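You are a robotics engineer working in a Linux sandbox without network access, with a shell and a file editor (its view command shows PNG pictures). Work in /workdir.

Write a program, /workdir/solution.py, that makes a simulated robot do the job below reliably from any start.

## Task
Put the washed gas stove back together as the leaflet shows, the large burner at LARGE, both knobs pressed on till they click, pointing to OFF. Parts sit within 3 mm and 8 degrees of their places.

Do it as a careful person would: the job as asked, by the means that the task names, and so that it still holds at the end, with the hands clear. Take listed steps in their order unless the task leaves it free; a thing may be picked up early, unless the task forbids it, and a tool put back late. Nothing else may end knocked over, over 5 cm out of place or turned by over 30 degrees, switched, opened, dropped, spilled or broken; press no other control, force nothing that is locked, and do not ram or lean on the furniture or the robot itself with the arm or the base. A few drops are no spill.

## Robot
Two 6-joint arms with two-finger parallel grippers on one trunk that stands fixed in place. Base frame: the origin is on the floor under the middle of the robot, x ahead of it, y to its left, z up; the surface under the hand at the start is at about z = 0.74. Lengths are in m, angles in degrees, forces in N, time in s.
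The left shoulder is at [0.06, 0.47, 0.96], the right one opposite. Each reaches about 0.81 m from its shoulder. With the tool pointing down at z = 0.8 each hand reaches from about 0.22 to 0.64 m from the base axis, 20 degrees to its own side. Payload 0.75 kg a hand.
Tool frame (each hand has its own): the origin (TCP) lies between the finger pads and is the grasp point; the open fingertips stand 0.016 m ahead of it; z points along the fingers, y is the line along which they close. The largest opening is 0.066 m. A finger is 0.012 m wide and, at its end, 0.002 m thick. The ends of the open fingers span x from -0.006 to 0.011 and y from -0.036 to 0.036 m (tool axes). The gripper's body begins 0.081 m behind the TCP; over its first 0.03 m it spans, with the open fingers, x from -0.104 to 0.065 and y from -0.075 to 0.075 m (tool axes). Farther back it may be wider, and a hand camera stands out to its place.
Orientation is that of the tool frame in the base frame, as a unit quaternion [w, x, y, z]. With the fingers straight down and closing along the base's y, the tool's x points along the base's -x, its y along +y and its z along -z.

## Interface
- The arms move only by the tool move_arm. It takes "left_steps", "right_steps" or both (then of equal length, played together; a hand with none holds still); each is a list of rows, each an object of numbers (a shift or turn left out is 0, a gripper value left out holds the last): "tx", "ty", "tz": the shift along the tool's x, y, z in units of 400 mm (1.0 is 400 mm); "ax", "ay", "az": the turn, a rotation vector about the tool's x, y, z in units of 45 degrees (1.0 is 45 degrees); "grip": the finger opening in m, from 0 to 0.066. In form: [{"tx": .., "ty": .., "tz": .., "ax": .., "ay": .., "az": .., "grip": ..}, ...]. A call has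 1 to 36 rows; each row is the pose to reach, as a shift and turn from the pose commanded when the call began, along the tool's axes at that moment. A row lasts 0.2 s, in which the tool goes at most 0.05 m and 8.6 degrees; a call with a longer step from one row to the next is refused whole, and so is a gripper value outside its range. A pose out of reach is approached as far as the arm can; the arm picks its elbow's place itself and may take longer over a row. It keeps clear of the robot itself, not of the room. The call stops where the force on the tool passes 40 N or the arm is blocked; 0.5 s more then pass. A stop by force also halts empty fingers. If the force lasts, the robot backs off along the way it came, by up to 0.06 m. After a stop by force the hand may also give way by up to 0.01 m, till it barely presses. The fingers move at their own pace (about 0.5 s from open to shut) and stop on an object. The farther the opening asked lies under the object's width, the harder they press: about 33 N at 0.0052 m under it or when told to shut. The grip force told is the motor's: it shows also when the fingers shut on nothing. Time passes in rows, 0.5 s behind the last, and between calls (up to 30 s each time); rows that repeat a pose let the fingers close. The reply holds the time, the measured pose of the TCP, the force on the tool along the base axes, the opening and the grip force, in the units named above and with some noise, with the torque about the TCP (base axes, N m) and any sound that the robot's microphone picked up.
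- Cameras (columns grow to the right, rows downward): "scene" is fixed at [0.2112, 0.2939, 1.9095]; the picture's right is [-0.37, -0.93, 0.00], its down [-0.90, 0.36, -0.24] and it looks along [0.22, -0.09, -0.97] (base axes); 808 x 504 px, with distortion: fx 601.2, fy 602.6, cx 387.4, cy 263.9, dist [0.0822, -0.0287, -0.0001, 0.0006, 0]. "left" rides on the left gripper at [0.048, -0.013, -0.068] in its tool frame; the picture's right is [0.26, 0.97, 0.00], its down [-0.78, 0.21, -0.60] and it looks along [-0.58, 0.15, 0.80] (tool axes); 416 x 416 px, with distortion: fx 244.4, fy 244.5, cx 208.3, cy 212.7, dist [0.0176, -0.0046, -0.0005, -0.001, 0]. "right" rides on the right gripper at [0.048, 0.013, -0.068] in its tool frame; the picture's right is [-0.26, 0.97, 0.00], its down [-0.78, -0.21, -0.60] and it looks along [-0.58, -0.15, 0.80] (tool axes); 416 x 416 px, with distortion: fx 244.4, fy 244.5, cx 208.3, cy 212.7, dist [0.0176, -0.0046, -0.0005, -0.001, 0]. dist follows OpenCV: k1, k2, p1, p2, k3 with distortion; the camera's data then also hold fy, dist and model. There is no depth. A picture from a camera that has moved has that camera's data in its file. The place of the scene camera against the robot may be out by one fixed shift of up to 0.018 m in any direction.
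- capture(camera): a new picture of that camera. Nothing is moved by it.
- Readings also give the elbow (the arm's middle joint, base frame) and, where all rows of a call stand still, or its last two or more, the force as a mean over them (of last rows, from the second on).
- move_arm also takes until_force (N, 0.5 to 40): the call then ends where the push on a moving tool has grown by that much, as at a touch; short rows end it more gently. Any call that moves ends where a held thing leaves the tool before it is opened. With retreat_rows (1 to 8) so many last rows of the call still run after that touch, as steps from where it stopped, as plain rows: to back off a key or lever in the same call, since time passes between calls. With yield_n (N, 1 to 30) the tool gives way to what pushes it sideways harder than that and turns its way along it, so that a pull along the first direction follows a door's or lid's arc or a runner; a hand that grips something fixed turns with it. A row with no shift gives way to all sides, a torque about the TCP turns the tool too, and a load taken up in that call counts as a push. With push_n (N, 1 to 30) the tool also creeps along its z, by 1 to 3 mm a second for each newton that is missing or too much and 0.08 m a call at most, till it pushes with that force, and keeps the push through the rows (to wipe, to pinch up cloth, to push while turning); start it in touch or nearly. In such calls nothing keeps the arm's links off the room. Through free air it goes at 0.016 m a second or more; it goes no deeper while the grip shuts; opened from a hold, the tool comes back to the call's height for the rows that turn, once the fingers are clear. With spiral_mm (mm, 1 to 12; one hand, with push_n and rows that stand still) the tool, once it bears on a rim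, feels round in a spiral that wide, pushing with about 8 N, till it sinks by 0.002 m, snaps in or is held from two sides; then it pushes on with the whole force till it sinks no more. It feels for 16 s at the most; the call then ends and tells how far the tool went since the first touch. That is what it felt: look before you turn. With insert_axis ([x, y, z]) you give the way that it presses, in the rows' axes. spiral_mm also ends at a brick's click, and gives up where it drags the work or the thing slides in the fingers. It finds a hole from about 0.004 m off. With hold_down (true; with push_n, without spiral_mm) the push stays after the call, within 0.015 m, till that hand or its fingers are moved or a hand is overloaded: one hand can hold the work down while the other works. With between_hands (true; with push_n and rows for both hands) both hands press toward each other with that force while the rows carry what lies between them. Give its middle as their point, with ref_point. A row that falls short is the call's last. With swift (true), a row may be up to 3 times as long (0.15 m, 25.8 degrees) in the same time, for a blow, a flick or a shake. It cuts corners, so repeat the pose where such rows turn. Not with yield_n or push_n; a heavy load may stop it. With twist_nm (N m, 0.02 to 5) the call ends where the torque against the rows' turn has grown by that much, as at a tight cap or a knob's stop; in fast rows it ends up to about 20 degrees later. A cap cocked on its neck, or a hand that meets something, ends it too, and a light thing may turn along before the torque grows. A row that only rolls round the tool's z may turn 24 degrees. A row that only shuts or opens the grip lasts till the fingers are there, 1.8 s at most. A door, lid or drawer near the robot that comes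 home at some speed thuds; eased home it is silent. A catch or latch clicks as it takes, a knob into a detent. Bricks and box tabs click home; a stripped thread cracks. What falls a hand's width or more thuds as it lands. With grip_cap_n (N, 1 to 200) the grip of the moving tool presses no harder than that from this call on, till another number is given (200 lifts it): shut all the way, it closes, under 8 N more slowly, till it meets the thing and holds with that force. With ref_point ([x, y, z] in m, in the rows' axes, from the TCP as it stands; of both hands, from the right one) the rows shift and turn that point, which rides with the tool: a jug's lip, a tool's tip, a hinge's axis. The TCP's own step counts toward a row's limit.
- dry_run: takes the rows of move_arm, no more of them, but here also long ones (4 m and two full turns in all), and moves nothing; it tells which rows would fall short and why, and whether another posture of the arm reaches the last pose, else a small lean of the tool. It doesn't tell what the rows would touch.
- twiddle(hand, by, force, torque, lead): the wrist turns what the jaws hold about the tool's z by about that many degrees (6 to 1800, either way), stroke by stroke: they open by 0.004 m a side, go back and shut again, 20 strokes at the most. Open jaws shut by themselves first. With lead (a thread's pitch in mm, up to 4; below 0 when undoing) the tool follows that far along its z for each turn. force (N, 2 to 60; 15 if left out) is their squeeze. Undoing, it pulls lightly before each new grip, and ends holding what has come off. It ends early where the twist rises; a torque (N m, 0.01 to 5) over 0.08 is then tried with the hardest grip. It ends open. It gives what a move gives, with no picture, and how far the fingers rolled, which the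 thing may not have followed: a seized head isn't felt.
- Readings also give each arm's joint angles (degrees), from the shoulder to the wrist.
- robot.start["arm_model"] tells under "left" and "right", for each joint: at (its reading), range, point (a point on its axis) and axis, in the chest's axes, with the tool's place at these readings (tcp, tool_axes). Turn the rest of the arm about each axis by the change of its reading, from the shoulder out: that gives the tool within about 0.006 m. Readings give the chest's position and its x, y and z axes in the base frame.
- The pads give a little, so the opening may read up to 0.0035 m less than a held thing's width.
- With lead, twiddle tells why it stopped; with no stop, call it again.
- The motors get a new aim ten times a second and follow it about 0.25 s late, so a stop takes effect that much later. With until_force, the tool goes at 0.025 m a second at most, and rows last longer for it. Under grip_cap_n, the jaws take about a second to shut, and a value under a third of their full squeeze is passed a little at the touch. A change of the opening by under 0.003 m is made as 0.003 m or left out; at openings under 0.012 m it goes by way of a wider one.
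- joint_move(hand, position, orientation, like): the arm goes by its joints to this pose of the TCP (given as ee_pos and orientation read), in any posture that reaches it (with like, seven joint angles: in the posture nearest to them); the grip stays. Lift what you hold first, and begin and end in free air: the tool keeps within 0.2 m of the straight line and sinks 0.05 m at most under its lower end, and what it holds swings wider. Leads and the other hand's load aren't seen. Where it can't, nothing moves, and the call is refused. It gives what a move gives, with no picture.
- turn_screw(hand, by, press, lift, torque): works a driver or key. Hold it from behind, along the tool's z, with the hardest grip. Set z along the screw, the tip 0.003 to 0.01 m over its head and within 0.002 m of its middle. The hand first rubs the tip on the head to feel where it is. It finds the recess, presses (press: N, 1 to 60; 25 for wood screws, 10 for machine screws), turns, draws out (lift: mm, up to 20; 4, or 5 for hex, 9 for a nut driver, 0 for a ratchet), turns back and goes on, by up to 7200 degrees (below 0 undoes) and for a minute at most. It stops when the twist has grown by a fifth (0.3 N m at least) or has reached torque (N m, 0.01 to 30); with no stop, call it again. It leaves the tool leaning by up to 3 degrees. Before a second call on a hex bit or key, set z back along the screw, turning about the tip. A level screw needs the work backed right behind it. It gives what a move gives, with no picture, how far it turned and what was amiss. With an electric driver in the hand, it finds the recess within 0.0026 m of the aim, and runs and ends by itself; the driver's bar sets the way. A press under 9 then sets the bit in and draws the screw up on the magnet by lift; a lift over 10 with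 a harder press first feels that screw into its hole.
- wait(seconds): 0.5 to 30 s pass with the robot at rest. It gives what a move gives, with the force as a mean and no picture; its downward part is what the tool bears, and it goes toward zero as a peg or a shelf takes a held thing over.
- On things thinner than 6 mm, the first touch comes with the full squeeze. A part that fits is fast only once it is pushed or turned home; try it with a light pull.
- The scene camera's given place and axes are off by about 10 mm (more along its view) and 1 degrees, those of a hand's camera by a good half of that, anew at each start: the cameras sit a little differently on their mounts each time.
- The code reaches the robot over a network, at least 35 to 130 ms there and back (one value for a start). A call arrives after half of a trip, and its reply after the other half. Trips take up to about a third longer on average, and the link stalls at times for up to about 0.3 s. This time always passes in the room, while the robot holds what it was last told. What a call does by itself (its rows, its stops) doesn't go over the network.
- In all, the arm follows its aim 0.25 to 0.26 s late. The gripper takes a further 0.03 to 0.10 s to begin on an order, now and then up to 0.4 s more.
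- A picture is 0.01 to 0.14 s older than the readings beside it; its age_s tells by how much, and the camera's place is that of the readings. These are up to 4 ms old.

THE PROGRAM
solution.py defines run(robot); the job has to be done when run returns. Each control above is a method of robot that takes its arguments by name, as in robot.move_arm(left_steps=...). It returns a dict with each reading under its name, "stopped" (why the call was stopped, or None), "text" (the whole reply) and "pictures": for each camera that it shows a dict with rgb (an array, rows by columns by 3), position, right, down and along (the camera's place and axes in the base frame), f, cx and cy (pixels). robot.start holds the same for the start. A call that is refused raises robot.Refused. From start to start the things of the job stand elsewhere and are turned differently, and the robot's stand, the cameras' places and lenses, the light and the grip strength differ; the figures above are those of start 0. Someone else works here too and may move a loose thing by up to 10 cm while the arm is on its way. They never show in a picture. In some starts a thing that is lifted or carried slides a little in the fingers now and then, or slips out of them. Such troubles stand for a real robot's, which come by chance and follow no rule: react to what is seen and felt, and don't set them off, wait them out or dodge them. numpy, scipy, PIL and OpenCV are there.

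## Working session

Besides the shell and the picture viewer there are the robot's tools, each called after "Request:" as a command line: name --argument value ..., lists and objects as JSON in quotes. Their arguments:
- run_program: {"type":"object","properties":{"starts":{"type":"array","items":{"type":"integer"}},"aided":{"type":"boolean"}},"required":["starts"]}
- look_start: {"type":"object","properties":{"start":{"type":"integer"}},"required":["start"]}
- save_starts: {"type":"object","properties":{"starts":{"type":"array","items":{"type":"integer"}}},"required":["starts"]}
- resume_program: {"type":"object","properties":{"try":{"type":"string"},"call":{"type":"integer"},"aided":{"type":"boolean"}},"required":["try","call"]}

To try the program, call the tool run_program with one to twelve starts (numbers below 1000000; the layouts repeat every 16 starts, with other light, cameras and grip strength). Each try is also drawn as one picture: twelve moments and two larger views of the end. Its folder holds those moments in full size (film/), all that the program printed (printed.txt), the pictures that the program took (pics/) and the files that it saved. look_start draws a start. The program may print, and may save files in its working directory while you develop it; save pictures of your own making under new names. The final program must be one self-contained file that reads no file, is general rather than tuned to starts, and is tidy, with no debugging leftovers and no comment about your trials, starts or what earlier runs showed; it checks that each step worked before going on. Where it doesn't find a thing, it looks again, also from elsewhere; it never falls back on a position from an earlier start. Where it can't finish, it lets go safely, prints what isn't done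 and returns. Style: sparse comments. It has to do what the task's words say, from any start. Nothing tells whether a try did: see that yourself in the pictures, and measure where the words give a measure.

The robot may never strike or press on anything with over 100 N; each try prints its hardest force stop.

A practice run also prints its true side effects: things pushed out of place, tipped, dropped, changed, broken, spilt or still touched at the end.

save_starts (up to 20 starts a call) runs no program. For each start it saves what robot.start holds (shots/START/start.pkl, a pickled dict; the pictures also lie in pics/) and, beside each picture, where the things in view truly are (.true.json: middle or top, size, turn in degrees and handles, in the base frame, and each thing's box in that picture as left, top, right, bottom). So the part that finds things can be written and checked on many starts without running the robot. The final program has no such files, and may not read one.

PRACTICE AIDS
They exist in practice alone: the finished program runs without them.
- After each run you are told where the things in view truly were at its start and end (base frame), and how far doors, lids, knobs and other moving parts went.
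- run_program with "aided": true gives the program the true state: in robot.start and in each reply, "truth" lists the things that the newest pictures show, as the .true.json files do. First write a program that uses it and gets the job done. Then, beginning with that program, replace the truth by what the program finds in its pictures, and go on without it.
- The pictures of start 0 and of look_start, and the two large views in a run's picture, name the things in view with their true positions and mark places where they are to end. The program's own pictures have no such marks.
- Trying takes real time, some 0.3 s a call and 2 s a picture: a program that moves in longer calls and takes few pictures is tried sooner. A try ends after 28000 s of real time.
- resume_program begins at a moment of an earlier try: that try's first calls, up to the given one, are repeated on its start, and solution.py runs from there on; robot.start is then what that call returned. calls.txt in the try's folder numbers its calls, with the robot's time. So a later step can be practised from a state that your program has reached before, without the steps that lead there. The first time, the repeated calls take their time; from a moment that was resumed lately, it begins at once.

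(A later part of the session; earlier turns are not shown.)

```bash
cd /workdir && cat src/b_vision.py; cat dev/tail.py; ls runs | tail -20; cat dev/off.py dev/score.py
```

```text
# ---------------------------------------------------------------- fitting outlines
# A scene is a list of (body, pose in the camera's frame).

class Picture:
    def __init__(self, data):
        self.rgb = np.asarray(data["rgb"])
        self.size = np.array(self.rgb.shape[1::-1])
        U, _, V = np.linalg.svd(np.stack([data["right"], data["down"], data["along"]], 1))
        self.T = pose(U @ V, data["position"])
        self.K = np.array([[data["f"], 0, data["cx"]], [0, data.get("fy", data["f"]), data["cy"]], [0, 0, 1.0]])
        self.dist = np.array(data.get("dist", np.zeros(5)), float)
        r, g, b = cv2.split(cv2.GaussianBlur(self.rgb.astype(np.float32), (0, 0), 0.7))
        total = r + g + b
        self.look = np.dstack([total / 300, 2 * (r - b) / (total + 40), 3 * (r - g) / (total + 40)])

    def pixels(self, X):
        z = np.maximum(X[..., 2], 1e-3)
        x, y = np.clip(X[..., 0] / z, -1.3, 1.3), np.clip(X[..., 1] / z, -1.3, 1.3)
        k1, k2, p1, p2, k3 = self.dist
        r2 = x * x + y * y
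        g = 1 + r2 * (k1 + r2 * (k2 + r2 * k3))
        u, v = x * g + 2 * p1 * x * y + p2 * (r2 + 2 * x * x), y * g + p1 * (r2 + 2 * y * y) + 2 * p2 * x * y
        return np.stack([self.K[0, 0] * u + self.K[0, 2], self.K[1, 1] * v + self.K[1, 2]], -1)

    def rays(self, uv):
        xy = cv2.undistortPoints(np.asarray(uv, float).reshape(-1, 1, 2), self.K, self.dist).reshape(-1, 2)
        return np.c_[xy, np.ones(len(xy))]

    def within(self, uv, border=4):
        return ((uv > border) & (uv < self.size - 1 - border)).all(-1)


def sample(image, uv):
    return cv2.remap(image, uv.astype(np.float32), None, cv2.INTER_LINEAR, borderMode=cv2.BORDER_REPLICATE)


def cast(scene, rays):
    depth, material = np.full(len(rays), np.inf), np.full(len(rays), ANY)
    for body, T in scene:
        eye, d = inv(T)[:3, 3], rays @ T[:3, :3]
        for solid in body:
            t = solid.hit(eye, d)
            nearer = t < depth
            depth[nearer], material[nearer] = t[nearer], solid.material
    return depth, material


def strength(change, jump):
    """How well a change of look answers an expected one. Gloss can reverse a change of brightness."""
    answer = (change * jump).sum(-1)
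    return np.maximum(answer, (jump[..., 0] != 0) * (0.5 * np.linalg.norm(change, axis=-1) - 0.01))


class Outline:
    """The edge points of one body that should show, with the change of look across each."""

    def __init__(self, pic, scene, index):
        body, T = scene[index]
        eye = inv(T)[:3, 3]
        P, steps = map(np.vstack, zip(*(solid.edges(eye) for solid in body)))
        X = apply(T, P)
        uv = pic.pixels(X)
        along = (pic.pixels(apply(T, P + 0.01 * steps)) - uv) * 100
        length = np.linalg.norm(along, axis=1) + 1e-9
        normal, jump = np.c_[-along[:, 1], along[:, 0]] / length[:, None], np.zeros_like(P)
        k = np.flatnonzero((X[:, 2] > 0.02) & pic.within(uv))
        if len(k):
            rays = np.vstack([X[k] / X[k, 2:], pic.rays(uv[k] + 0.25 * normal[k]), pic.rays(uv[k] - 0.25 * normal[k])])
            depth, material = (a.reshape(3, -1) for a in cast(scene, rays))
            jump[k] = LOOK[material[1]] - LOOK[material[2]] + [1e-6, 0, 0]
            jump[k[np.isin(material[1:], (RED, BLUE)).any(0)], 0] = 0
            k = k[(depth[0] > X[k, 2] - 0.6 * MM) & (np.linalg.norm(jump[k], axis=1) > 0.25)]
        self.index, self.P, self.uv, self.normal = index, P[k], uv[k], normal[k]
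        self.jump = jump[k] / (jump[k] ** 2).sum(1)[:, None]
        self.span = np.minimum(length[k] / 2.5, 1)

    def seek(self, pic, reach):
        """Finds the best edge within `reach` pixels across each point."""
        s = np.arange(-reach - 1, reach + 1.01, 0.5)
        line = self.uv[:, None] + s[None, :, None] * self.normal[:, None]
        side = self.normal[:, None, ::-1] * [1, -1]
        profile = sum(sample(pic.look, line + a * side) for a in (-1, 0, 1)) / 3
        g, s = strength(profile[:, 2:] - profile[:, :-2], self.jump[:, None]), s[1:-1]
        peaks = g[:, 1:-1] * ((g[:, 1:-1] >= g[:, 2:]) & (g[:, 1:-1] > g[:, :-2]))
        rows, j = np.arange(len(g)), np.argmax(np.tanh(peaks / 0.22) * np.exp(-0.7 * (s[1:-1] / reach) ** 2), 1)
        a, b, c = g[rows, j], g[rows, j + 1], g[rows, j + 2]
        offset = s[j + 1] + 0.25 * np.clip((a - c) / np.minimum(a - 2 * b + c, -1e-6), -1, 1)
        self.found = self.uv + offset[:, None] * self.normal
        self.weight = np.clip(peaks[rows, j] / 0.15 - 0.25, 0, 1) * self.span

    def misfit(self, pic, scene):
        return ((pic.pixels(apply(scene[self.index][1], self.P)) - self.found) * self.normal).sum(1)


def turns_about(axis, angles, centre=(0, 0, 0)):
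    return [shift(*centre) @ nudge(np.r_[0, 0, 0, np.multiply(axis, a * DEG)]) @ inv(shift(*centre)) for a in angles]


def scan(pic, scene, index, shifts, turns=(np.eye(4),), blur=1.5):
    """Tries a body at all shifts and turns, given in its own frame; gives the best move."""
    soft = cv2.GaussianBlur(pic.look, (0, 0), blur)
    gx, gy = (cv2.Sobel(soft, -1, *k, scale=0.3 * blur) for k in ((1, 0), (0, 1)))
    body, T = scene[index]
    best, move = -1.0, np.eye(4)
    for turn in turns:
        o = Outline(pic, scene[:index] + [(body, T @ turn)] + scene[index + 1:], index)
        if len(o.P) < 8:
            continue
        k = slice(None, None, 1 + len(o.P) // 250)
        uv = pic.pixels(apply(T, apply(turn, o.P[k])[None] + shifts[:, None]))
        change = sample(gx, uv) * o.normal[k, :1] + sample(gy, uv) * o.normal[k, 1:]
        g = np.tanh(strength(change, o.jump[k]) / 0.3) * pic.within(uv, 1)
        score = g @ o.span[k] / (o.span[k].sum() + 5)
        if score.max() > best:
            best, move = score.max(), shift(*shifts[score.argmax()]) @ turn
    return move


class Fit:
    """Robust fit of the parameters x of build(x), a scene whose first `count` bodies are measured.

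    sigma: the prior's spread for each parameter, or a square root of its covariance;
    match[i]: share of body i's outline that lies on an edge; seen[i]: length of that outline.
    """

    def __init__(self, pic, build, sigma, count=1, reaches=(6, 4, 3, 2), start=None):
        unit, root = np.eye(len(sigma)), sigma if sigma.ndim == 2 else np.diag(sigma)
        u, H = np.zeros(len(sigma)) if start is None else np.linalg.pinv(root) @ start, unit
        for reach in reaches:
            self.match, self.seen = np.zeros(count), np.zeros(count)
            scene = build(root @ u)
            outlines = [o for o in (Outline(pic, scene, i) for i in range(count)) if len(o.P)]
            if not outlines:
                break
            for o in outlines:
                o.seek(pic, reach)

            def misfit(u):
                scene = build(root @ u)
                return np.concatenate([o.misfit(pic, scene) for o in outlines])

            r, weight = misfit(u), np.concatenate([o.weight / (1 + o.weight.sum() / 100) for o in outlines])
            J = np.stack([(misfit(u + 1e-3 * e) - r) * 1e3 for e in unit], 1)
            step = np.zeros(len(u))
            for scale in np.geomspace(reach, max(0.6, reach / 5), 6):
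                w = weight / (1 + ((r + J @ step) / scale) ** 2) ** 2 / 1.2 ** 2
                H = J.T @ (J * w[:, None]) + unit
                step = -np.linalg.solve(H, J.T @ (w * r) + u)
            u = u + step
            scene = build(root @ u)
            for o in outlines:
                self.seen[o.index] = o.span.sum()
                self.match[o.index] = o.weight @ (np.abs(o.misfit(pic, scene)) < 1) / (o.span.sum() + 3)
        self.x, self.cov = root @ u, root @ np.linalg.inv(H) @ root.T
        self.scene = build(self.x)


def fit_body(pic, body, T, others, sigma, reaches=(6, 4, 3, 2)):
    """Refines the pose T (camera frame) of one body among others that stay."""
    fit = Fit(pic, lambda x: [(body, T @ nudge(x))] + others, sigma, 1, reaches)
    return fit.scene[0][1], fit


def blue_spots(pic, count=10):
    """Small spots that are bluer than all round them, as (pixel, amount of blue), strongest first."""
    warm = cv2.GaussianBlur(pic.look[..., 1], (0, 0), 0.8)
    around = [cv2.warpAffine(cv2.GaussianBlur(warm, (0, 0), 1.2), np.c_[np.eye(2), 7 * rz(a)[:2, 0]], warm.shape[::-1],
                             borderMode=cv2.BORDER_REPLICATE) for a in range(0, 360, 45)]
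    score = (np.sort(around, 0)[1] - warm) * (pic.look[..., 0] > 0.3)
    spots = []
    while len(spots) < count and score.max() > 0.15:
        v, u = np.unravel_index(score.argmax(), score.shape)
        patch = cv2.getRectSubPix(warm, (13, 13), (float(u), float(v)))
        blue = np.maximum(np.median([a[v, u] for a in around]) - patch - 0.05, 0)
        spots.append((np.array([u, v]) + blue.ravel() @ grid(np.arange(-6, 7), np.arange(-6, 7)) / blue.sum(), blue.sum()))
        cv2.circle(score, (int(u), int(v)), 8, 0, -1)
    return spots


def find_stove(pic, camera, others):
    """Finds the two blue dots of the deck; the bigger one marks LARGE. Gives (match, pose, side)."""
    dots = []
    for uv, area in blue_spots(pic):
        ray = camera[:3, :3] @ pic.rays(uv)[0]
        depth = (BOARD_Z + DECK - camera[2, 3]) / ray[2]
        dots.append((camera[:3, 3] + ray * depth, area * depth ** 2 / -ray[2]))
    best = 0.0, None, 1
    for left, left_area in dots:
        for right, right_area in dots:
            d = left - right
            if abs(np.linalg.norm(d) - 2 * DOT_Y * MM) < 0.04:
                large = 1 if left_area > right_area else -1
                T = pose(rz(np.arctan2(-d[0], d[1]) / DEG), (left + right) / 2) @ shift(-SPINDLE_X * MM)
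                T, fit = fit_body(pic, stove_model(large), inv(camera) @ T, others + [(TABLE, inv(camera) @ T)],
                                  spread(10, 10, 15, 1.5, 1.5, 2), (8, 6, 4, 3, 2))
                best = max(best, (fit.match[0], camera @ T, large), key=lambda b: b[0])
    return best


def fit_stove(pic, body, T, others, across):
    """Searches `across` mm round the stove's pose T (camera frame) and fits it there."""
    steps = np.arange(-across, across + 1, 3) * MM
    scene = [(body, T), (TABLE, T)] + others
    T = T @ scan(pic, scene, 0, grid(steps, steps, [0]), turns_about(UP, np.arange(-6, 7, 2)), 3.0)
    return Fit(pic, lambda x: [(body, T @ nudge(x)), (TABLE, T @ nudge(x))] + others,
               spread(20, 20, 20, 4, 4, 4), 1, (14, 10, 6, 4, 3, 2))


class TopView:
    """A picture laid flat on a level plane, with what each spot looks like."""
    CELL = 2 * MM

    def __init__(self, pic, camera, z, others):
        self.xs, self.ys = np.arange(0.16, 1.0, self.CELL), np.arange(-0.7, 0.9, self.CELL)
        X = apply(inv(camera), np.stack(np.broadcast_arrays(self.xs[:, None], self.ys[None], z), -1))
        uv = pic.pixels(X)
        shown = (X[..., 2] > 0.03) & pic.within(uv, 2)
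        coarse = grid(np.arange(0, pic.size[0], 4.0), np.arange(0, pic.size[1], 4.0))
        hidden = np.isfinite(cast(others, pic.rays(coarse))[0]).reshape(-1, len(np.arange(0, pic.size[0], 4)))
        shown &= sample(cv2.dilate(hidden.astype(np.float32), np.ones((3, 3))), uv / 4) < 0.5
        bright, warm, _ = cv2.split(sample(pic.look, uv))
        bluish = shown & (warm < 0.06) & (bright > 0.6)
        light, tint = (np.median(bright[bluish]), np.median(warm[bluish])) if bluish.sum() > 500 else (1.15, -0.08)
        black = np.clip((0.62 - bright / light) / 0.15, 0, 1)
        brass = np.clip((warm - tint - 0.55) / 0.2, 0, 1) * (bright > 0.35 * light)
        alu = np.clip((warm - tint - 0.07) / 0.08, 0, 1) * (1 - black) * (1 - brass)
        self.maps = {m: (v * shown).astype(np.float32) for m, v in ((BLACK, black), (BRASS, brass), (ALU, alu))}
        self.board = (shown * np.clip(1 - black - brass - alu, 0, 1)).astype(np.float32)

    def mean_over(self, image, inner, outer):
        n = int(outer / self.CELL) + 1
        r = np.hypot(*np.mgrid[-n:n + 1, -n:n + 1]) * self.CELL
        ring = ((r >= inner) & (r <= outer)).astype(np.float32)
        return cv2.filter2D(image, -1, ring / ring.sum(), borderType=cv2.BORDER_CONSTANT)

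    def candidates(self, kind, count=5):
        """Spots where a disc or ring of the part's colour and size lies, best first."""
        own, r = self.maps[kind.material], kind.radius
        inner = {SUPPORT: 0.061, PAN: 0.02}.get(kind, 0.012 if kind in RINGS else 0)
        score = self.mean_over(own, inner, r - MM) - self.mean_over(own, r + 3 * MM, r + 9 * MM)
        if kind is SUPPORT:
            score -= self.mean_over(own, 0.02, 0.055)
        score *= np.clip(0.4 + self.mean_over(self.board, r + 3 * MM, r + 15 * MM), 0, 1)
        spots = []
        while len(spots) < count and score.max() > 0.2:
            i, j = np.unravel_index(score.argmax(), score.shape)
            spots.append((score[i, j], self.xs[i], self.ys[j]))
            cv2.circle(score, (int(j), int(i)), int(r / self.CELL), 0, -1)
        return spots


def home_in(pic, kind, T, others, across, sigma, heights=(0,), turns=None):
    """Searches `across` mm round a part's pose T (camera frame), at each height, and keeps the best fit."""
    if turns is None:
        turns = turns_about(UP, np.arange(0, kind.period or 1, 7.5 if kind is SUPPORT else 15))
    far = T[2, 3] > 0.5
    cell = max(1.5, 1.25 * T[2, 3] / pic.K[0, 0] / MM)
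    steps = np.arange(-across, across + 0.1, cell)
    sigma = sigma * [1, 1, 1, 1, 1, 1 if kind.period else 0]
    fits = []
    for height in heights:
        move = scan(pic, [(kind.body, T)] + others, 0, grid(steps, steps, [height]) * MM, turns, 1.0 if far else 1.5)
        fits.append(fit_body(pic, kind.body, T @ move, others, sigma, (3, 2, 2) if far else (6, 4, 3, 2)))
    return max(fits, key=lambda f: f[1].match[0] - ((inv(T) @ f[0])[2, 3] / 0.02) ** 2)


def home_in_askew(pic, kind, T, others, across):
    """Like home_in, for a part that may lean on something."""
    leans = [np.eye(4)] + [turn for a in range(0, 360, 60) for turn in turns_about(rz(a)[0], [14])]
    yaws = turns_about(UP, np.arange(0, kind.period or 1, 15 if kind is SUPPORT else 30))
    return home_in(pic, kind, T @ shift(z=4 * MM), others, across, spread(5, 5, 4, 6, 6, 12), (-4, 4),
                   [lean @ yaw for lean in leans for yaw in yaws])


def upright(kind, T):
    """The level pose of a part that has its middle where it is in T."""
    middle = UP * kind.height / 2
    return pose(rz(yaw_of(T)), apply(T, middle) - middle)


def filled(pic, kind, T, others):
    """Share of what would show of a part at T (camera frame) that has the part's colour; less if it is mostly hidden."""
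    steps = np.linspace(-1.3, 1.3, 40) * kind.radius
    uv = pic.pixels(apply(T, grid(steps, steps, [kind.height / 2])))
    rays = pic.rays(uv)
    depth = np.where(pic.within(uv), cast([(kind.body, T)], rays)[0], np.inf)
    own = depth < cast(others, rays)[0]
    bright, warm, _ = sample(pic.look, uv[None])[0].T
    black, brass = bright < 0.55 * np.percentile(pic.look[..., 0], 75), warm > 0.65
< truncated lines 290-294 >
...r, z, angles):
    """Log brightness on circles about the z axis of T (camera frame): a row for each radius r or height z, in mm."""
    r, z = np.reshape(r, (-1, 1)), np.reshape(z, (-1, 1))
    X = np.stack(np.broadcast_arrays(r * np.cos(angles), r * np.sin(angles), z), -1) * MM
    return np.log(sample(pic.look[..., 0], pic.pixels(apply(T, X))) + 0.05)


def circle_shows(pic, T, radius):
    """Tells whether a circle of this radius in mm shows in the plane of T (camera frame), near its origin."""
    steps, best = np.arange(-2, 2.1, 0.5) * MM, 0.0
    for move in grid(steps, steps, [0]):
        rows = unrolled(pic, T @ shift(*move), radius + np.arange(-4, 4.1, 0.5), 0, np.arange(48) * np.pi / 24)
        edge = np.abs(rows[2:] - rows[:-2])
        best = max(best, np.median(edge[7]) / (np.median(edge[[0, 1, 2, -3, -2, -1]]) + 0.01))
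    return best > 2


def ports_end_short(pic, T, radius):
    """Tells whether a flame ring's ports stop short of its upper face, as they do when it is upside down."""
    eye = inv(T)[:3, 3]
    rows = unrolled(pic, T, radius / MM, [7.5, 8, 8.5, 9, 10.75, 11.25],
                    np.arctan2(eye[1], eye[0]) + np.linspace(-0.8, 0.8, 100))
    rows -= cv2.blur(rows, (17, 1))
    middle, top = rows[:4].mean(0), rows[4:].mean(0)
    return eye[2] < np.hypot(*eye[:2]) and middle.std() > 0.03 and top @ middle < 0.22 * middle @ middle


def how_it_lies(pic, kind, T, others):
    """The shape in which a part lies near T (camera frame), and its pose: upright, upside down or on its side."""
    standing, over, *side = [(shape, *home_in(pic, shape, T, others, 18, spread(4, 4, 3, 1, 1, 6), (-4, 0, 4)))
                             for shape in [kind] + kind.falls]
    if kind in RINGS:
        turned = ports_end_short(pic, standing[1], kind.radius)
    else:
        turned = circle_shows(pic, over[1] @ over[0].lie, CAP_STUB if kind in CAPS else BASE_MOUTH)
    shape, T, fit = max([over if turned else standing] + side, key=lambda f: (f[2].match[0] - 0.25) * f[2].seen[0])
    return (shape, T) if fit.match[0] > 0.35 and fit.seen[0] > 30 else standing[:2]


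def jet_shows(pic, jet):
    """Tells whether the brass side of the jet (camera frame) is in view, as it is once a pan is down."""
    eye = inv(jet)[:3, 3]
    a, z = grid(np.arctan2(eye[1], eye[0]) + np.linspace(-0.7, 0.7, 7), np.arange(5, 13, 1.5)).T
    uv = pic.pixels(apply(jet, np.c_[13.65 * np.cos(a), 13.65 * np.sin(a), z] * MM))
    r, g, b = np.median(sample(pic.rgb.astype(np.float32), uv[None])[0], 0)
    return (r - b) / (r + g + b + 3) > 0.37


def find_parts(pic, camera, others, backdrop, kinds):
    """What looks like parts that stand on the board, as (score, kind, pose)."""
    view, found = TopView(pic, camera, BOARD_Z + 0.014, others + [(TABLE[1:], backdrop[1])]), []
    for kind in kinds:
        for score, x, y in view.candidates(kind):
            T, fit = home_in(pic, kind, inv(camera) @ shift(x, y, BOARD_Z), others + [backdrop], 9,
                             spread(5, 5, 2, 0.3, 0.3, 8))
            if fit.match[0] > 0.25 and fit.seen[0] > 10 and fit.match[0] + score > 0.9:
                found.append((fit.match[0] + score, kind.proper, level(camera @ T)))
    return found


def distinct(found):
    """Keeps the best of finds that overlap, best first."""
    kept = []
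    for score, kind, T in sorted(found, key=lambda f: -f[0]):
        if all(np.linalg.norm((T - U)[:2, 3]) > 0.75 * (kind.radius + k.radius) for _, k, U in kept):
            kept.append((score, kind, T))
    return kept


# ================= development wrapper =================
import pickle as _pk, traceback as _tb, time as _time
_LOG, _FITS, _J, _SNAP = [], [], [], []
np.set_printoptions(suppress=True, linewidth=200, precision=1)


class _Rec:
    def __init__(s, robot):
        s._r, s.start, s.Refused = robot, robot.start, robot.Refused
        _LOG.append(('start', {}, robot.start))

    def __getattr__(s, name):
        def call(**kw):
            r = getattr(s._r, name)(**kw)
            _LOG.append((name, kw, r))
            if name != 'capture':
                extra = [l for l in r['text'].split('\n') if l and not l.startswith(('left_', 'right_', 'chest', 'clock', 'left joints', 'right joints', 'stops so', 'truth'))]
                if extra or r['stopped']: _p('   !!', r['stopped'], extra)
            return r
        return call


def _p(*a):
    print('%3d' % (len(_LOG) - 1), *a)


def _wrap(cls, name, after=None, before=None):
    f = getattr(cls, name)
    def g(*a, **k):
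        if before: before(*a, **k)
        try:
            r = f(*a, **k)
        except Miss as e:
            if name in ('sight', 'watch', 'check_hold'): _p('  MISS', name, e, _m())
            raise
        if after: after(r, *a, **k)
        return r
    setattr(cls, name, g)


def _best(call):
    F = [f for f in _FITS if f.call == call]; F = [f for f in F if f.stage == F[-1].stage and len(f.match) == len(F[-1].match)]
    if F[-1].stage == ['watch']: return max(F, key=lambda f: f.match[1:] @ np.sqrt(f.seen[1:]))
    return max(F, key=lambda f: f.match[0]) if F[-1].stage in (['sight'], ['check_hold'], ['search_round']) else F[-1]


def _m():
    f = _best(_FITS[-1].call)
    return 'm ' + ' '.join('%.2f/%d' % ms for ms in zip(f.match, f.seen))


def _six(T):
    return '%s %s' % (T[:3, 3] * 1e3, rotvec(T[:3, :3]) / DEG)


_DONE = []


def _compact():
    if _FITS:
        f = _best(_FITS[-1].call)
        if 'OFFLINE' not in globals(): cv2.imwrite('fit%03d.jpg' % f.call, _draw(f)[..., ::-1], [1, 85])
        _DONE.append(dict(call=f.call, stage=f.stage, cam=f.cam, arm=getattr(f, 'arm', None), match=f.match, seen=f.seen, scene=[(_name(b), T) for b, T in f.scene]))
        _FITS.clear()


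def _fit_after(r, f, pic, *a, **k):
    f.pic, f.call = pic, len(_LOG) - 1
    _FITS.append(f)
    if len(_FITS) > 1 and _FITS[-2].call != f.call: _FITS.pop(); _compact(); _FITS.append(f)
    import sys
    f.stage = [fr.name for fr in _tb.extract_stack() if fr.name in ('sight', 'watch', 'check_hold', 'calibrate', 'find_fingers', 'survey', 'start_up', 'search_round')][-1:]
    f.cam = None
    if _J and _J[0].out is not None:
        f.cam = _J[0].out.pose @ _J[0].out.mount
        f.arm = (_J[0].out.name, _J[0].out.opening, _J[0].out.hold is not None)


def _name(body):
    for k in KINDS:
        if body is k.body: return k.name
    return 'table' if body is TABLE else 'stove' if len(body) > 8 else 'fingers'


def _watch(r, j, arm, part, side, *a, **k):
    _SNAP[-1]['watches'].append(dict(call=len(_LOG) - 1, held=arm.hold is not None, opening=arm.opening, loose=a[1] if len(a) > 1 else False, seat_off=(inv(j.bench.seat(part.kind, side)) @ r)[:3, 3], off=(inv(j.bench.guide(part.kind, side)) @ r)[:3, 3], stack=[p.T.copy() for p in j.bench.fitted[side]])) if _SNAP else 0
    o = inv(j.bench.seat(part.kind, side)) @ r; c = j.bench.seat(part.kind, side)
    _p('  watch' if arm.hold else '  CHECK', o[:3, 3] * 1e3, 'lean %.1f' % lean_of(o), 'yaw %.1f' % wrap(yaw_of(o), part.kind.period) if part.kind.period else '', 'err', _six(inv(c) @ a[0].error @ c), _m(), 'F', arm.reply[arm.name + '_contact_force'], arm.hold.x / spread(1, 1, 1, 1, 1, 1) if arm.hold else '')


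_wrap(Fit, '__init__', _fit_after)
_wrap(Job, 'find_fingers', lambda r, j, arm: _p('fingers', _six(arm.mount), _m()))
_wrap(Job, 'solve_offsets', lambda r, j: _p(' view', j.views[-1][0].offsets, _m(), _six(inv(j.views[-1][0].forward(j.views[-1][1] + j.views[-1][0].offsets) @ j.views[-1][0].mount @ j.views[-1][2]) @ j.bench.stove)))
_wrap(Job, '__init__', lambda r, j, *a: _J.append(j))
_wrap(Job, 'start_up', lambda r, j: (0, _p('stove', _six(j.bench.stove), [a.give[:, 2].round(2).tolist() for a in j.arms])))
_wrap(Job, 'survey', lambda r, j, *a: _p('survey', [(p.kind.name, *(p.T[:2, 3] * 1e3).round().astype(int).tolist()) for p in j.bench.loose]))
_wrap(Job, 'pick', None, lambda j, arm, part, grip: _p('PICK', part.kind.name, arm.name, 'tilt %.0f' % (180 - lean_of(grip)), 't=%.0f' % max(a.reply['clock'] for a in j.arms)))
_wrap(Job, 'sight', lambda r, j, arm, part, *a, **k: _p('  sight', (inv(part.T) @ r)[:3, 3] * 1e3, 'z %.1f' % ((r[2, 3] - BOARD_Z) * 1e3), 'pad', apply(inv(r) @ arm.pose, PAD) * 1e3, _m()))
_wrap(Job, 'check_hold', lambda r, j, arm, *a: a or _p('  hold', arm.hold.x / spread(1, 1, 1, 1, 1, 1), 'lean %.1f' % lean_of(arm.pose @ arm.hold.T), 'w %.1f' % (arm.opening * 1e3), 'm %.2f' % arm.hold.match))
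_wrap(Job, 'watch', _watch)
_wrap(Job, 'fit_part', None, lambda j, arm, part, side: _SNAP.append(dict(watches=[], stove=j.bench.stove.copy(), large=j.bench.large, side=side, kind=part.kind.name, arm=arm.name,
      loose=[(p.kind.name, p.T.copy()) for p in j.bench.loose if p is not part], fitted={s: [(p.kind.name, p.T.copy()) for p in P] for s, P in j.bench.fitted.items()},
      offsets=arm.offsets.copy(), mount=arm.mount, hold={k: v for k, v in vars(arm.hold).items() if k != 'part'})))
_wrap(Job, 'inspect', lambda r, j, arm, part, side: _p('  INSPECT', r, 'bias', part.bias[:2] * 1e3, 'tilt %.0f' % (180 - lean_of(arm.pose)), [((inv(j.bench.seat(p.kind, side)) @ p.T)[:2, 3] * 1e3).round(1).tolist() for p in j.bench.fitted[side]]))
_js = jet_shows
def jet_shows(*a):
    r = _js(*a); _p('  jet', r); return r
_wrap(Job, 'search_round', lambda r, j, part: _p('SEARCH', part.kind.name, part.T[:3, 3] * 1e3, [(round(float(s), 2), (T[:3, 3] * 1e3).round().tolist()) for s, k, T in distinct(r)]))
_wrap(Job, 'put_down', lambda r, j, arm, part, spot: _p('PUT', spot[:3, 3] * 1e3))
_wrap(Arm, 'push', lambda r, a, f: _p('  push', f, a.force, a.clicked))
_wrap(Arm, 'feel', lambda r, a, *x: _p('  feel', a.force))
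_run = run
_print = print
_OUT = []


def print(*a):
    _OUT.append(' '.join(map(str, a)))


def run(robot):
    t0 = _time.process_time()
    try:
        robot = _Rec(robot)
        _run(robot)
        robot.capture(camera='scene')
    except Exception:
        print(_tb.format_exc())
    finally:
        print('cpu %.0f s, pictures %d' % (_time.process_time() - t0, sum(l[0] == 'capture' for l in _LOG)))
        _print('\n'.join([l[:200] for l in _OUT if not l[:3].strip().isdigit() or 'MISS' in l][-12:]))
        if 'OFFLINE' not in globals():
            open('trace.txt', 'w').write('\n'.join(_OUT) + '\n')
            _compact()
            _pk.dump((_LOG, _DONE), open('log.pkl', 'wb'))
            _pk.dump(_SNAP, open('snap.pkl', 'wb'))


def _draw(f, k=2):
    im = cv2.resize((255 * (f.pic.rgb / 255.) ** 0.7).astype(np.uint8), None, fx=k, fy=k, interpolation=cv2.INTER_CUBIC)
    for i in range(len(f.match)):
        o = Outline(f.pic, f.scene, i)
        for u, v in (o.uv + 0.5) * k - 0.5:
            cv2.circle(im, (int(round(u * 8)), int(round(v * 8))), 6, [(0, 255, 0), (255, 0, 255), (0, 255, 255), (255, 255, 0)][i % 4], -1, cv2.LINE_AA, 3)
    return im[::-1, ::-1] if im.shape[0] == im.shape[1] else im
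027_start4809
027_start4810
027_start4811
028_start4806
029_start4812
029_start4813
029_start4814
029_start4815
029_start4820
029_start4822
030_start5600
030_start5601
031_start5602
031_start5603
031_start5604
031_start5605
032_start5606
032_start5607
032_start5608
032_start5609
"""offline helpers: load(run) -> records with pictures and scenes rebuilt from the present sources"""
import sys,glob,pickle,time; sys.path.insert(0,'/workdir/dev')
from mont import mont
OFFLINE=True
exec(''.join(open(f).read()+'\n' for f in sorted(glob.glob('/workdir/src/*.py'))))
_t=open('/workdir/dev/tail.py').read(); exec(_t[_t.index('def _draw'):])
np.set_printoptions(suppress=True,linewidth=200,precision=2)
BY={k.name:k for k in KINDS}
draw=_draw
def rundir(s): return sorted(glob.glob('/workdir/runs/*_start%s'%s))[-1] if '_' not in str(s) else glob.glob('/workdir/runs/%03d_start%s'%(int(s.split('_')[0]),s.split('_')[1]))[0]
def load(n):
    L,F=pickle.load(open(rundir(n)+'/log.pkl','rb'))
    for f in F:
        f['run']=n; f['data']=list(L[f['call']][2]['pictures'].values())[0]; f['stage']=(f['stage'] or ['examine'])[0]
        f['truth']=L[f['call']][2].get('truth',[])
    return L,F
def scene_of(f,bodies={}):
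    return [(bodies[n] if n in bodies else BY[n].body if n in BY else TABLE if n=='table' else stove_model(1) if n=='stove' else finger_model(f['arm'][1]),T) for n,T in f['scene']]
def six(T): return np.r_[T[:3,3]*1e3,rotvec(T[:3,:3])/DEG]
"""score.py rundirs: true errors (mm) of the fitted parts from the aided logs, beside the program's own estimates"""
import sys,pickle,glob,os; sys.path.insert(0,'/workdir/dev')
from off import *
ZM={'drip pan':.807,'burner base':.819,'flame ring':.834,'burner cap':.842,'pan support':.831,'knob':.817}
def score(d,verbose=False):
    L,F=pickle.load(open(d+'/log.pkl','rb')); S=pickle.load(open(d+'/snap.pkl','rb'))
    TR=[(i,t) for i,l in enumerate(L) for t in l[2].get('truth',[]) if l[0] in('capture','start')]
    st=[t for i,t in TR if 'gas stove' in t['name']]
    if not st: return None
    moved=np.linalg.norm(np.subtract(st[0]['centre'],st[-1]['centre']))
    st=dict(st[-1]); out=[]; rows=[]
    K=[[t['centre'][:2] for i,t in TR if 'knob' in t['name'] and abs(t['centre'][2]-.817)<.0015 and np.linalg.norm((t['centre']-(np.array(st['centre'])+rz(st['yaw']+90)@[-.0933,.1*s,0]))[:2])<.005] for s in (1,-1)]
    if all(K):
        f=lambda x:np.r_[(x[:2]-st['centre'][:2])*1e3,x[2]-st['yaw'],*[(x[:2]+(rz(x[2]+90)@[-.0933,.1*s,0])[:2]-k[-1])*1e3/1.3 for s,k in zip((1,-1),K)]]
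        x=least_squares(f,np.r_[st['centre'][:2],st['yaw']]).x; st['centre']=[x[0],x[1],st['centre'][2]]; st['yaw']=x[2]
    R=rz(st['yaw']+90)
    for kinds in STEPS:
        for k,side in zip(kinds,(1,-1)):
            ideal=np.array(st['centre'])+R@[-0.0933 if k is KNOB else 0.022,0.1*side,0]
            z=[v for n,v in ZM.items() if n in k.name][0]
            C=[t for i,t in TR if k.name in t['name'] and np.linalg.norm((t['centre']-ideal)[:2])<0.02]
            mine=[s for s in S if s['kind']==k.name and s['side']==side and s['watches']]
            if not C or not mine: out.append('   -   '); continue
            t=C[-1]; e=R.T@(t['centre']-ideal)*1e3; e[2]=(t['centre'][2]-z)*1e3
            yaw=wrap(t['yaw']-st['yaw'],k.period) if k.period else 0
            out.append('%.1f%s%s%s'%(np.hypot(*e[:2]),'z%+.0f'%e[2] if abs(e[2])>1.1 else '','y%+.0f'%yaw if abs(yaw)>2.5 else '','t%.0f'%t['tilt'] if t.get('tilt',0)>2 else ''))
            rows.append((k.name,side,e,mine[-1]))
    return out,rows,moved
if __name__=='__main__':
    for d in sys.argv[1:]:
        r=score(d)
        if r is None: print(d,'no truth'); continue
        tr=open(d+'/trace.txt').read()
        print(os.path.basename(d),' '.join(r[0]),'| stove moved %.0f'%(r[2]*1e3),'retries',tr.count('Trying again'),'slips',tr.count('!! stopped in row')and tr.count('Trying again: the left arm was stopped')+tr.count('Trying again: the right arm was stopped'),tr.strip().split('\n')[-1])
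```

```bash
cd /workdir && cat dev/slips.py; cat tmp/r1.py; for d in runs/02[67]_*; do echo "$d: $(grep -c 'Trying again' $d/printed.txt) $(grep -h 'Trying again' $d/printed.txt | head -3 | cut -c1-120 | tr '\n' '|')"; done; ls runs | wc -l; df -h /workdir | tail -1
```

```text
import sys,pickle,glob; sys.path.insert(0,'/workdir/dev')
from off import *
for d in sys.argv[1:]:
    L,F=pickle.load(open(d+'/log.pkl','rb')); tr=open(d+'/trace.txt').read().split('\n')
    picks=[(int(l[:3]),l[4:]) for l in tr if 'PICK' in l]
    for i,(n,kw,r) in enumerate(L):
        if r.get('stopped') and 'left the tool' in r['stopped']:
            side='left' if 'left_steps' in kw else 'right'; pk=[p for p in picks if p[0]<i][-1]
            shut=max(j for j in range(i) if L[j][0]=='move_arm' and L[j][1].get(side+'_steps',[{}])[-1].get('grip')==0.0)
            name=' '.join(pk[1].split()[1:-4]); p0=np.array(L[shut][2][side+'_ee_pos']); p1=np.array(r[side+'_ee_pos'])
            nxt=[L[j][2] for j in range(i,len(L)) if L[j][0]=='capture' and L[j][1]['camera']=='scene']
            T=[t for t in (nxt[0].get('truth',[]) if nxt else []) if name in t['name']]
            t=min(T,key=lambda t:np.linalg.norm(t['centre'][:2]-p1[:2])) if T else None
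            print(d[5:],i,name,side,'t %.1f after grip'%(r['clock']-L[shut][2]['clock']),'moved',((p1-p0)*1e3).round(),'at',p1,'w',r[side+'_gripper_width'],r.get('heard'),'->',t and (t['centre'],t.get('size')))
import sys; sys.path.insert(0,'/workdir/dev')
from off import *
class A(Arm):
    def __init__(s,name):
        s.name,s.side=name,1 if name=='left' else -1; s.shoulder=np.array([0.06,0.47*s.side,0.96]); s.offsets=np.zeros(6); s.hold=None
arms=[A('left'),A('right')]
rng=np.random.default_rng(0)
for k in KINDS:
    for f in k.falls: print(k.name,round(lean_of(f.lie)),f.lie[:3,3]*1e3,f.height*1e3,f.grips[0][0]*1e3,f.opening)
bad=0;n=0
for d in sorted(glob.glob('/workdir/runs/02[2-4]_*/snap.pkl')):
    for s in pickle.load(open(d,'rb')):
        kind=BY[s['kind']]
        if not kind.falls or rng.random()>0.5: continue
        b=Bench(s['stove'],s['large']); b.loose=[Part(BY[n_],T) for n_,T in s['loose']]; b.fitted={k:[Part(BY[n_],T) for n_,T in v] for k,v in s['fitted'].items()}
        fall=kind.falls[rng.integers(len(kind.falls))]
        while 1:
            T=b.stove@shift(rng.uniform(-0.29,-0.12),rng.uniform(-0.38,0.38),-DECK)@pose(rz(rng.uniform(0,360)))
            if b.room(T[None,:3,3])>kind.radius: break
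        p=Part(fall,T); b.loose.append(p); t=time.time(); leg=b.righting(arms,p); n+=1
        if leg.arm: print(kind.name,round(lean_of(fall.lie)),T[:2,3],leg.arm.name,'c %.1f'%leg.cost,'t1 %.0f'%(180-lean_of(leg.grip)),'lean %.0f'%lean_of(leg.end@inv(leg.grip)@fall.lie),apply(inv(b.stove)@leg.end,PAD)*1e3+[0,0,55.3],'%.1fs'%(time.time()-t))
        else: bad+=1; print(kind.name,round(lean_of(fall.lie)),T[:2,3],'NONE',len(b.holds(arms,p,p.T,TILTS)),'%.1fs'%(time.time()-t))
print(bad,n)
runs/026_start4800: 1 Trying again: the large burner cap is not where it was|
runs/026_start4801: 2 Trying again: the left arm was stopped: stopped in row 10 (left hand): the held thing left the tool; the commanded pose |Trying again: the left arm was stopped: stopped in row 8 (left hand): the held thing left the tool; the commanded pose i|
runs/026_start4802: 1 Trying again: the left arm was stopped: stopped in row 7 (left hand): the held thing left the tool; the commanded pose i|
runs/026_start4803: 0 
runs/026_start4804: 1 Trying again: the left arm was stopped: stopped in row 4 (left hand): the held thing left the tool; the commanded pose i|
runs/026_start4805: 0 
runs/027_start4806: 4 Trying again: the right arm was stopped: stopped in row 5 (right hand): the held thing left the tool; the commanded pose|Trying again: the left arm was stopped: stopped in row 7 (left hand): the held thing left the tool; the commanded pose i|Trying again: the large burner base was not found|
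runs/027_start4807: 0 
runs/027_start4808: 1 Trying again: the drip pan is not where it was|
runs/027_start4809: 0 
runs/027_start4810: 0 
runs/027_start4811: 1 Trying again: the left arm was stopped: stopped in row 24 (left hand): the held thing left the tool; the commanded pose |
84
/dev/vda        252G  9.2G   72G  12% /
```

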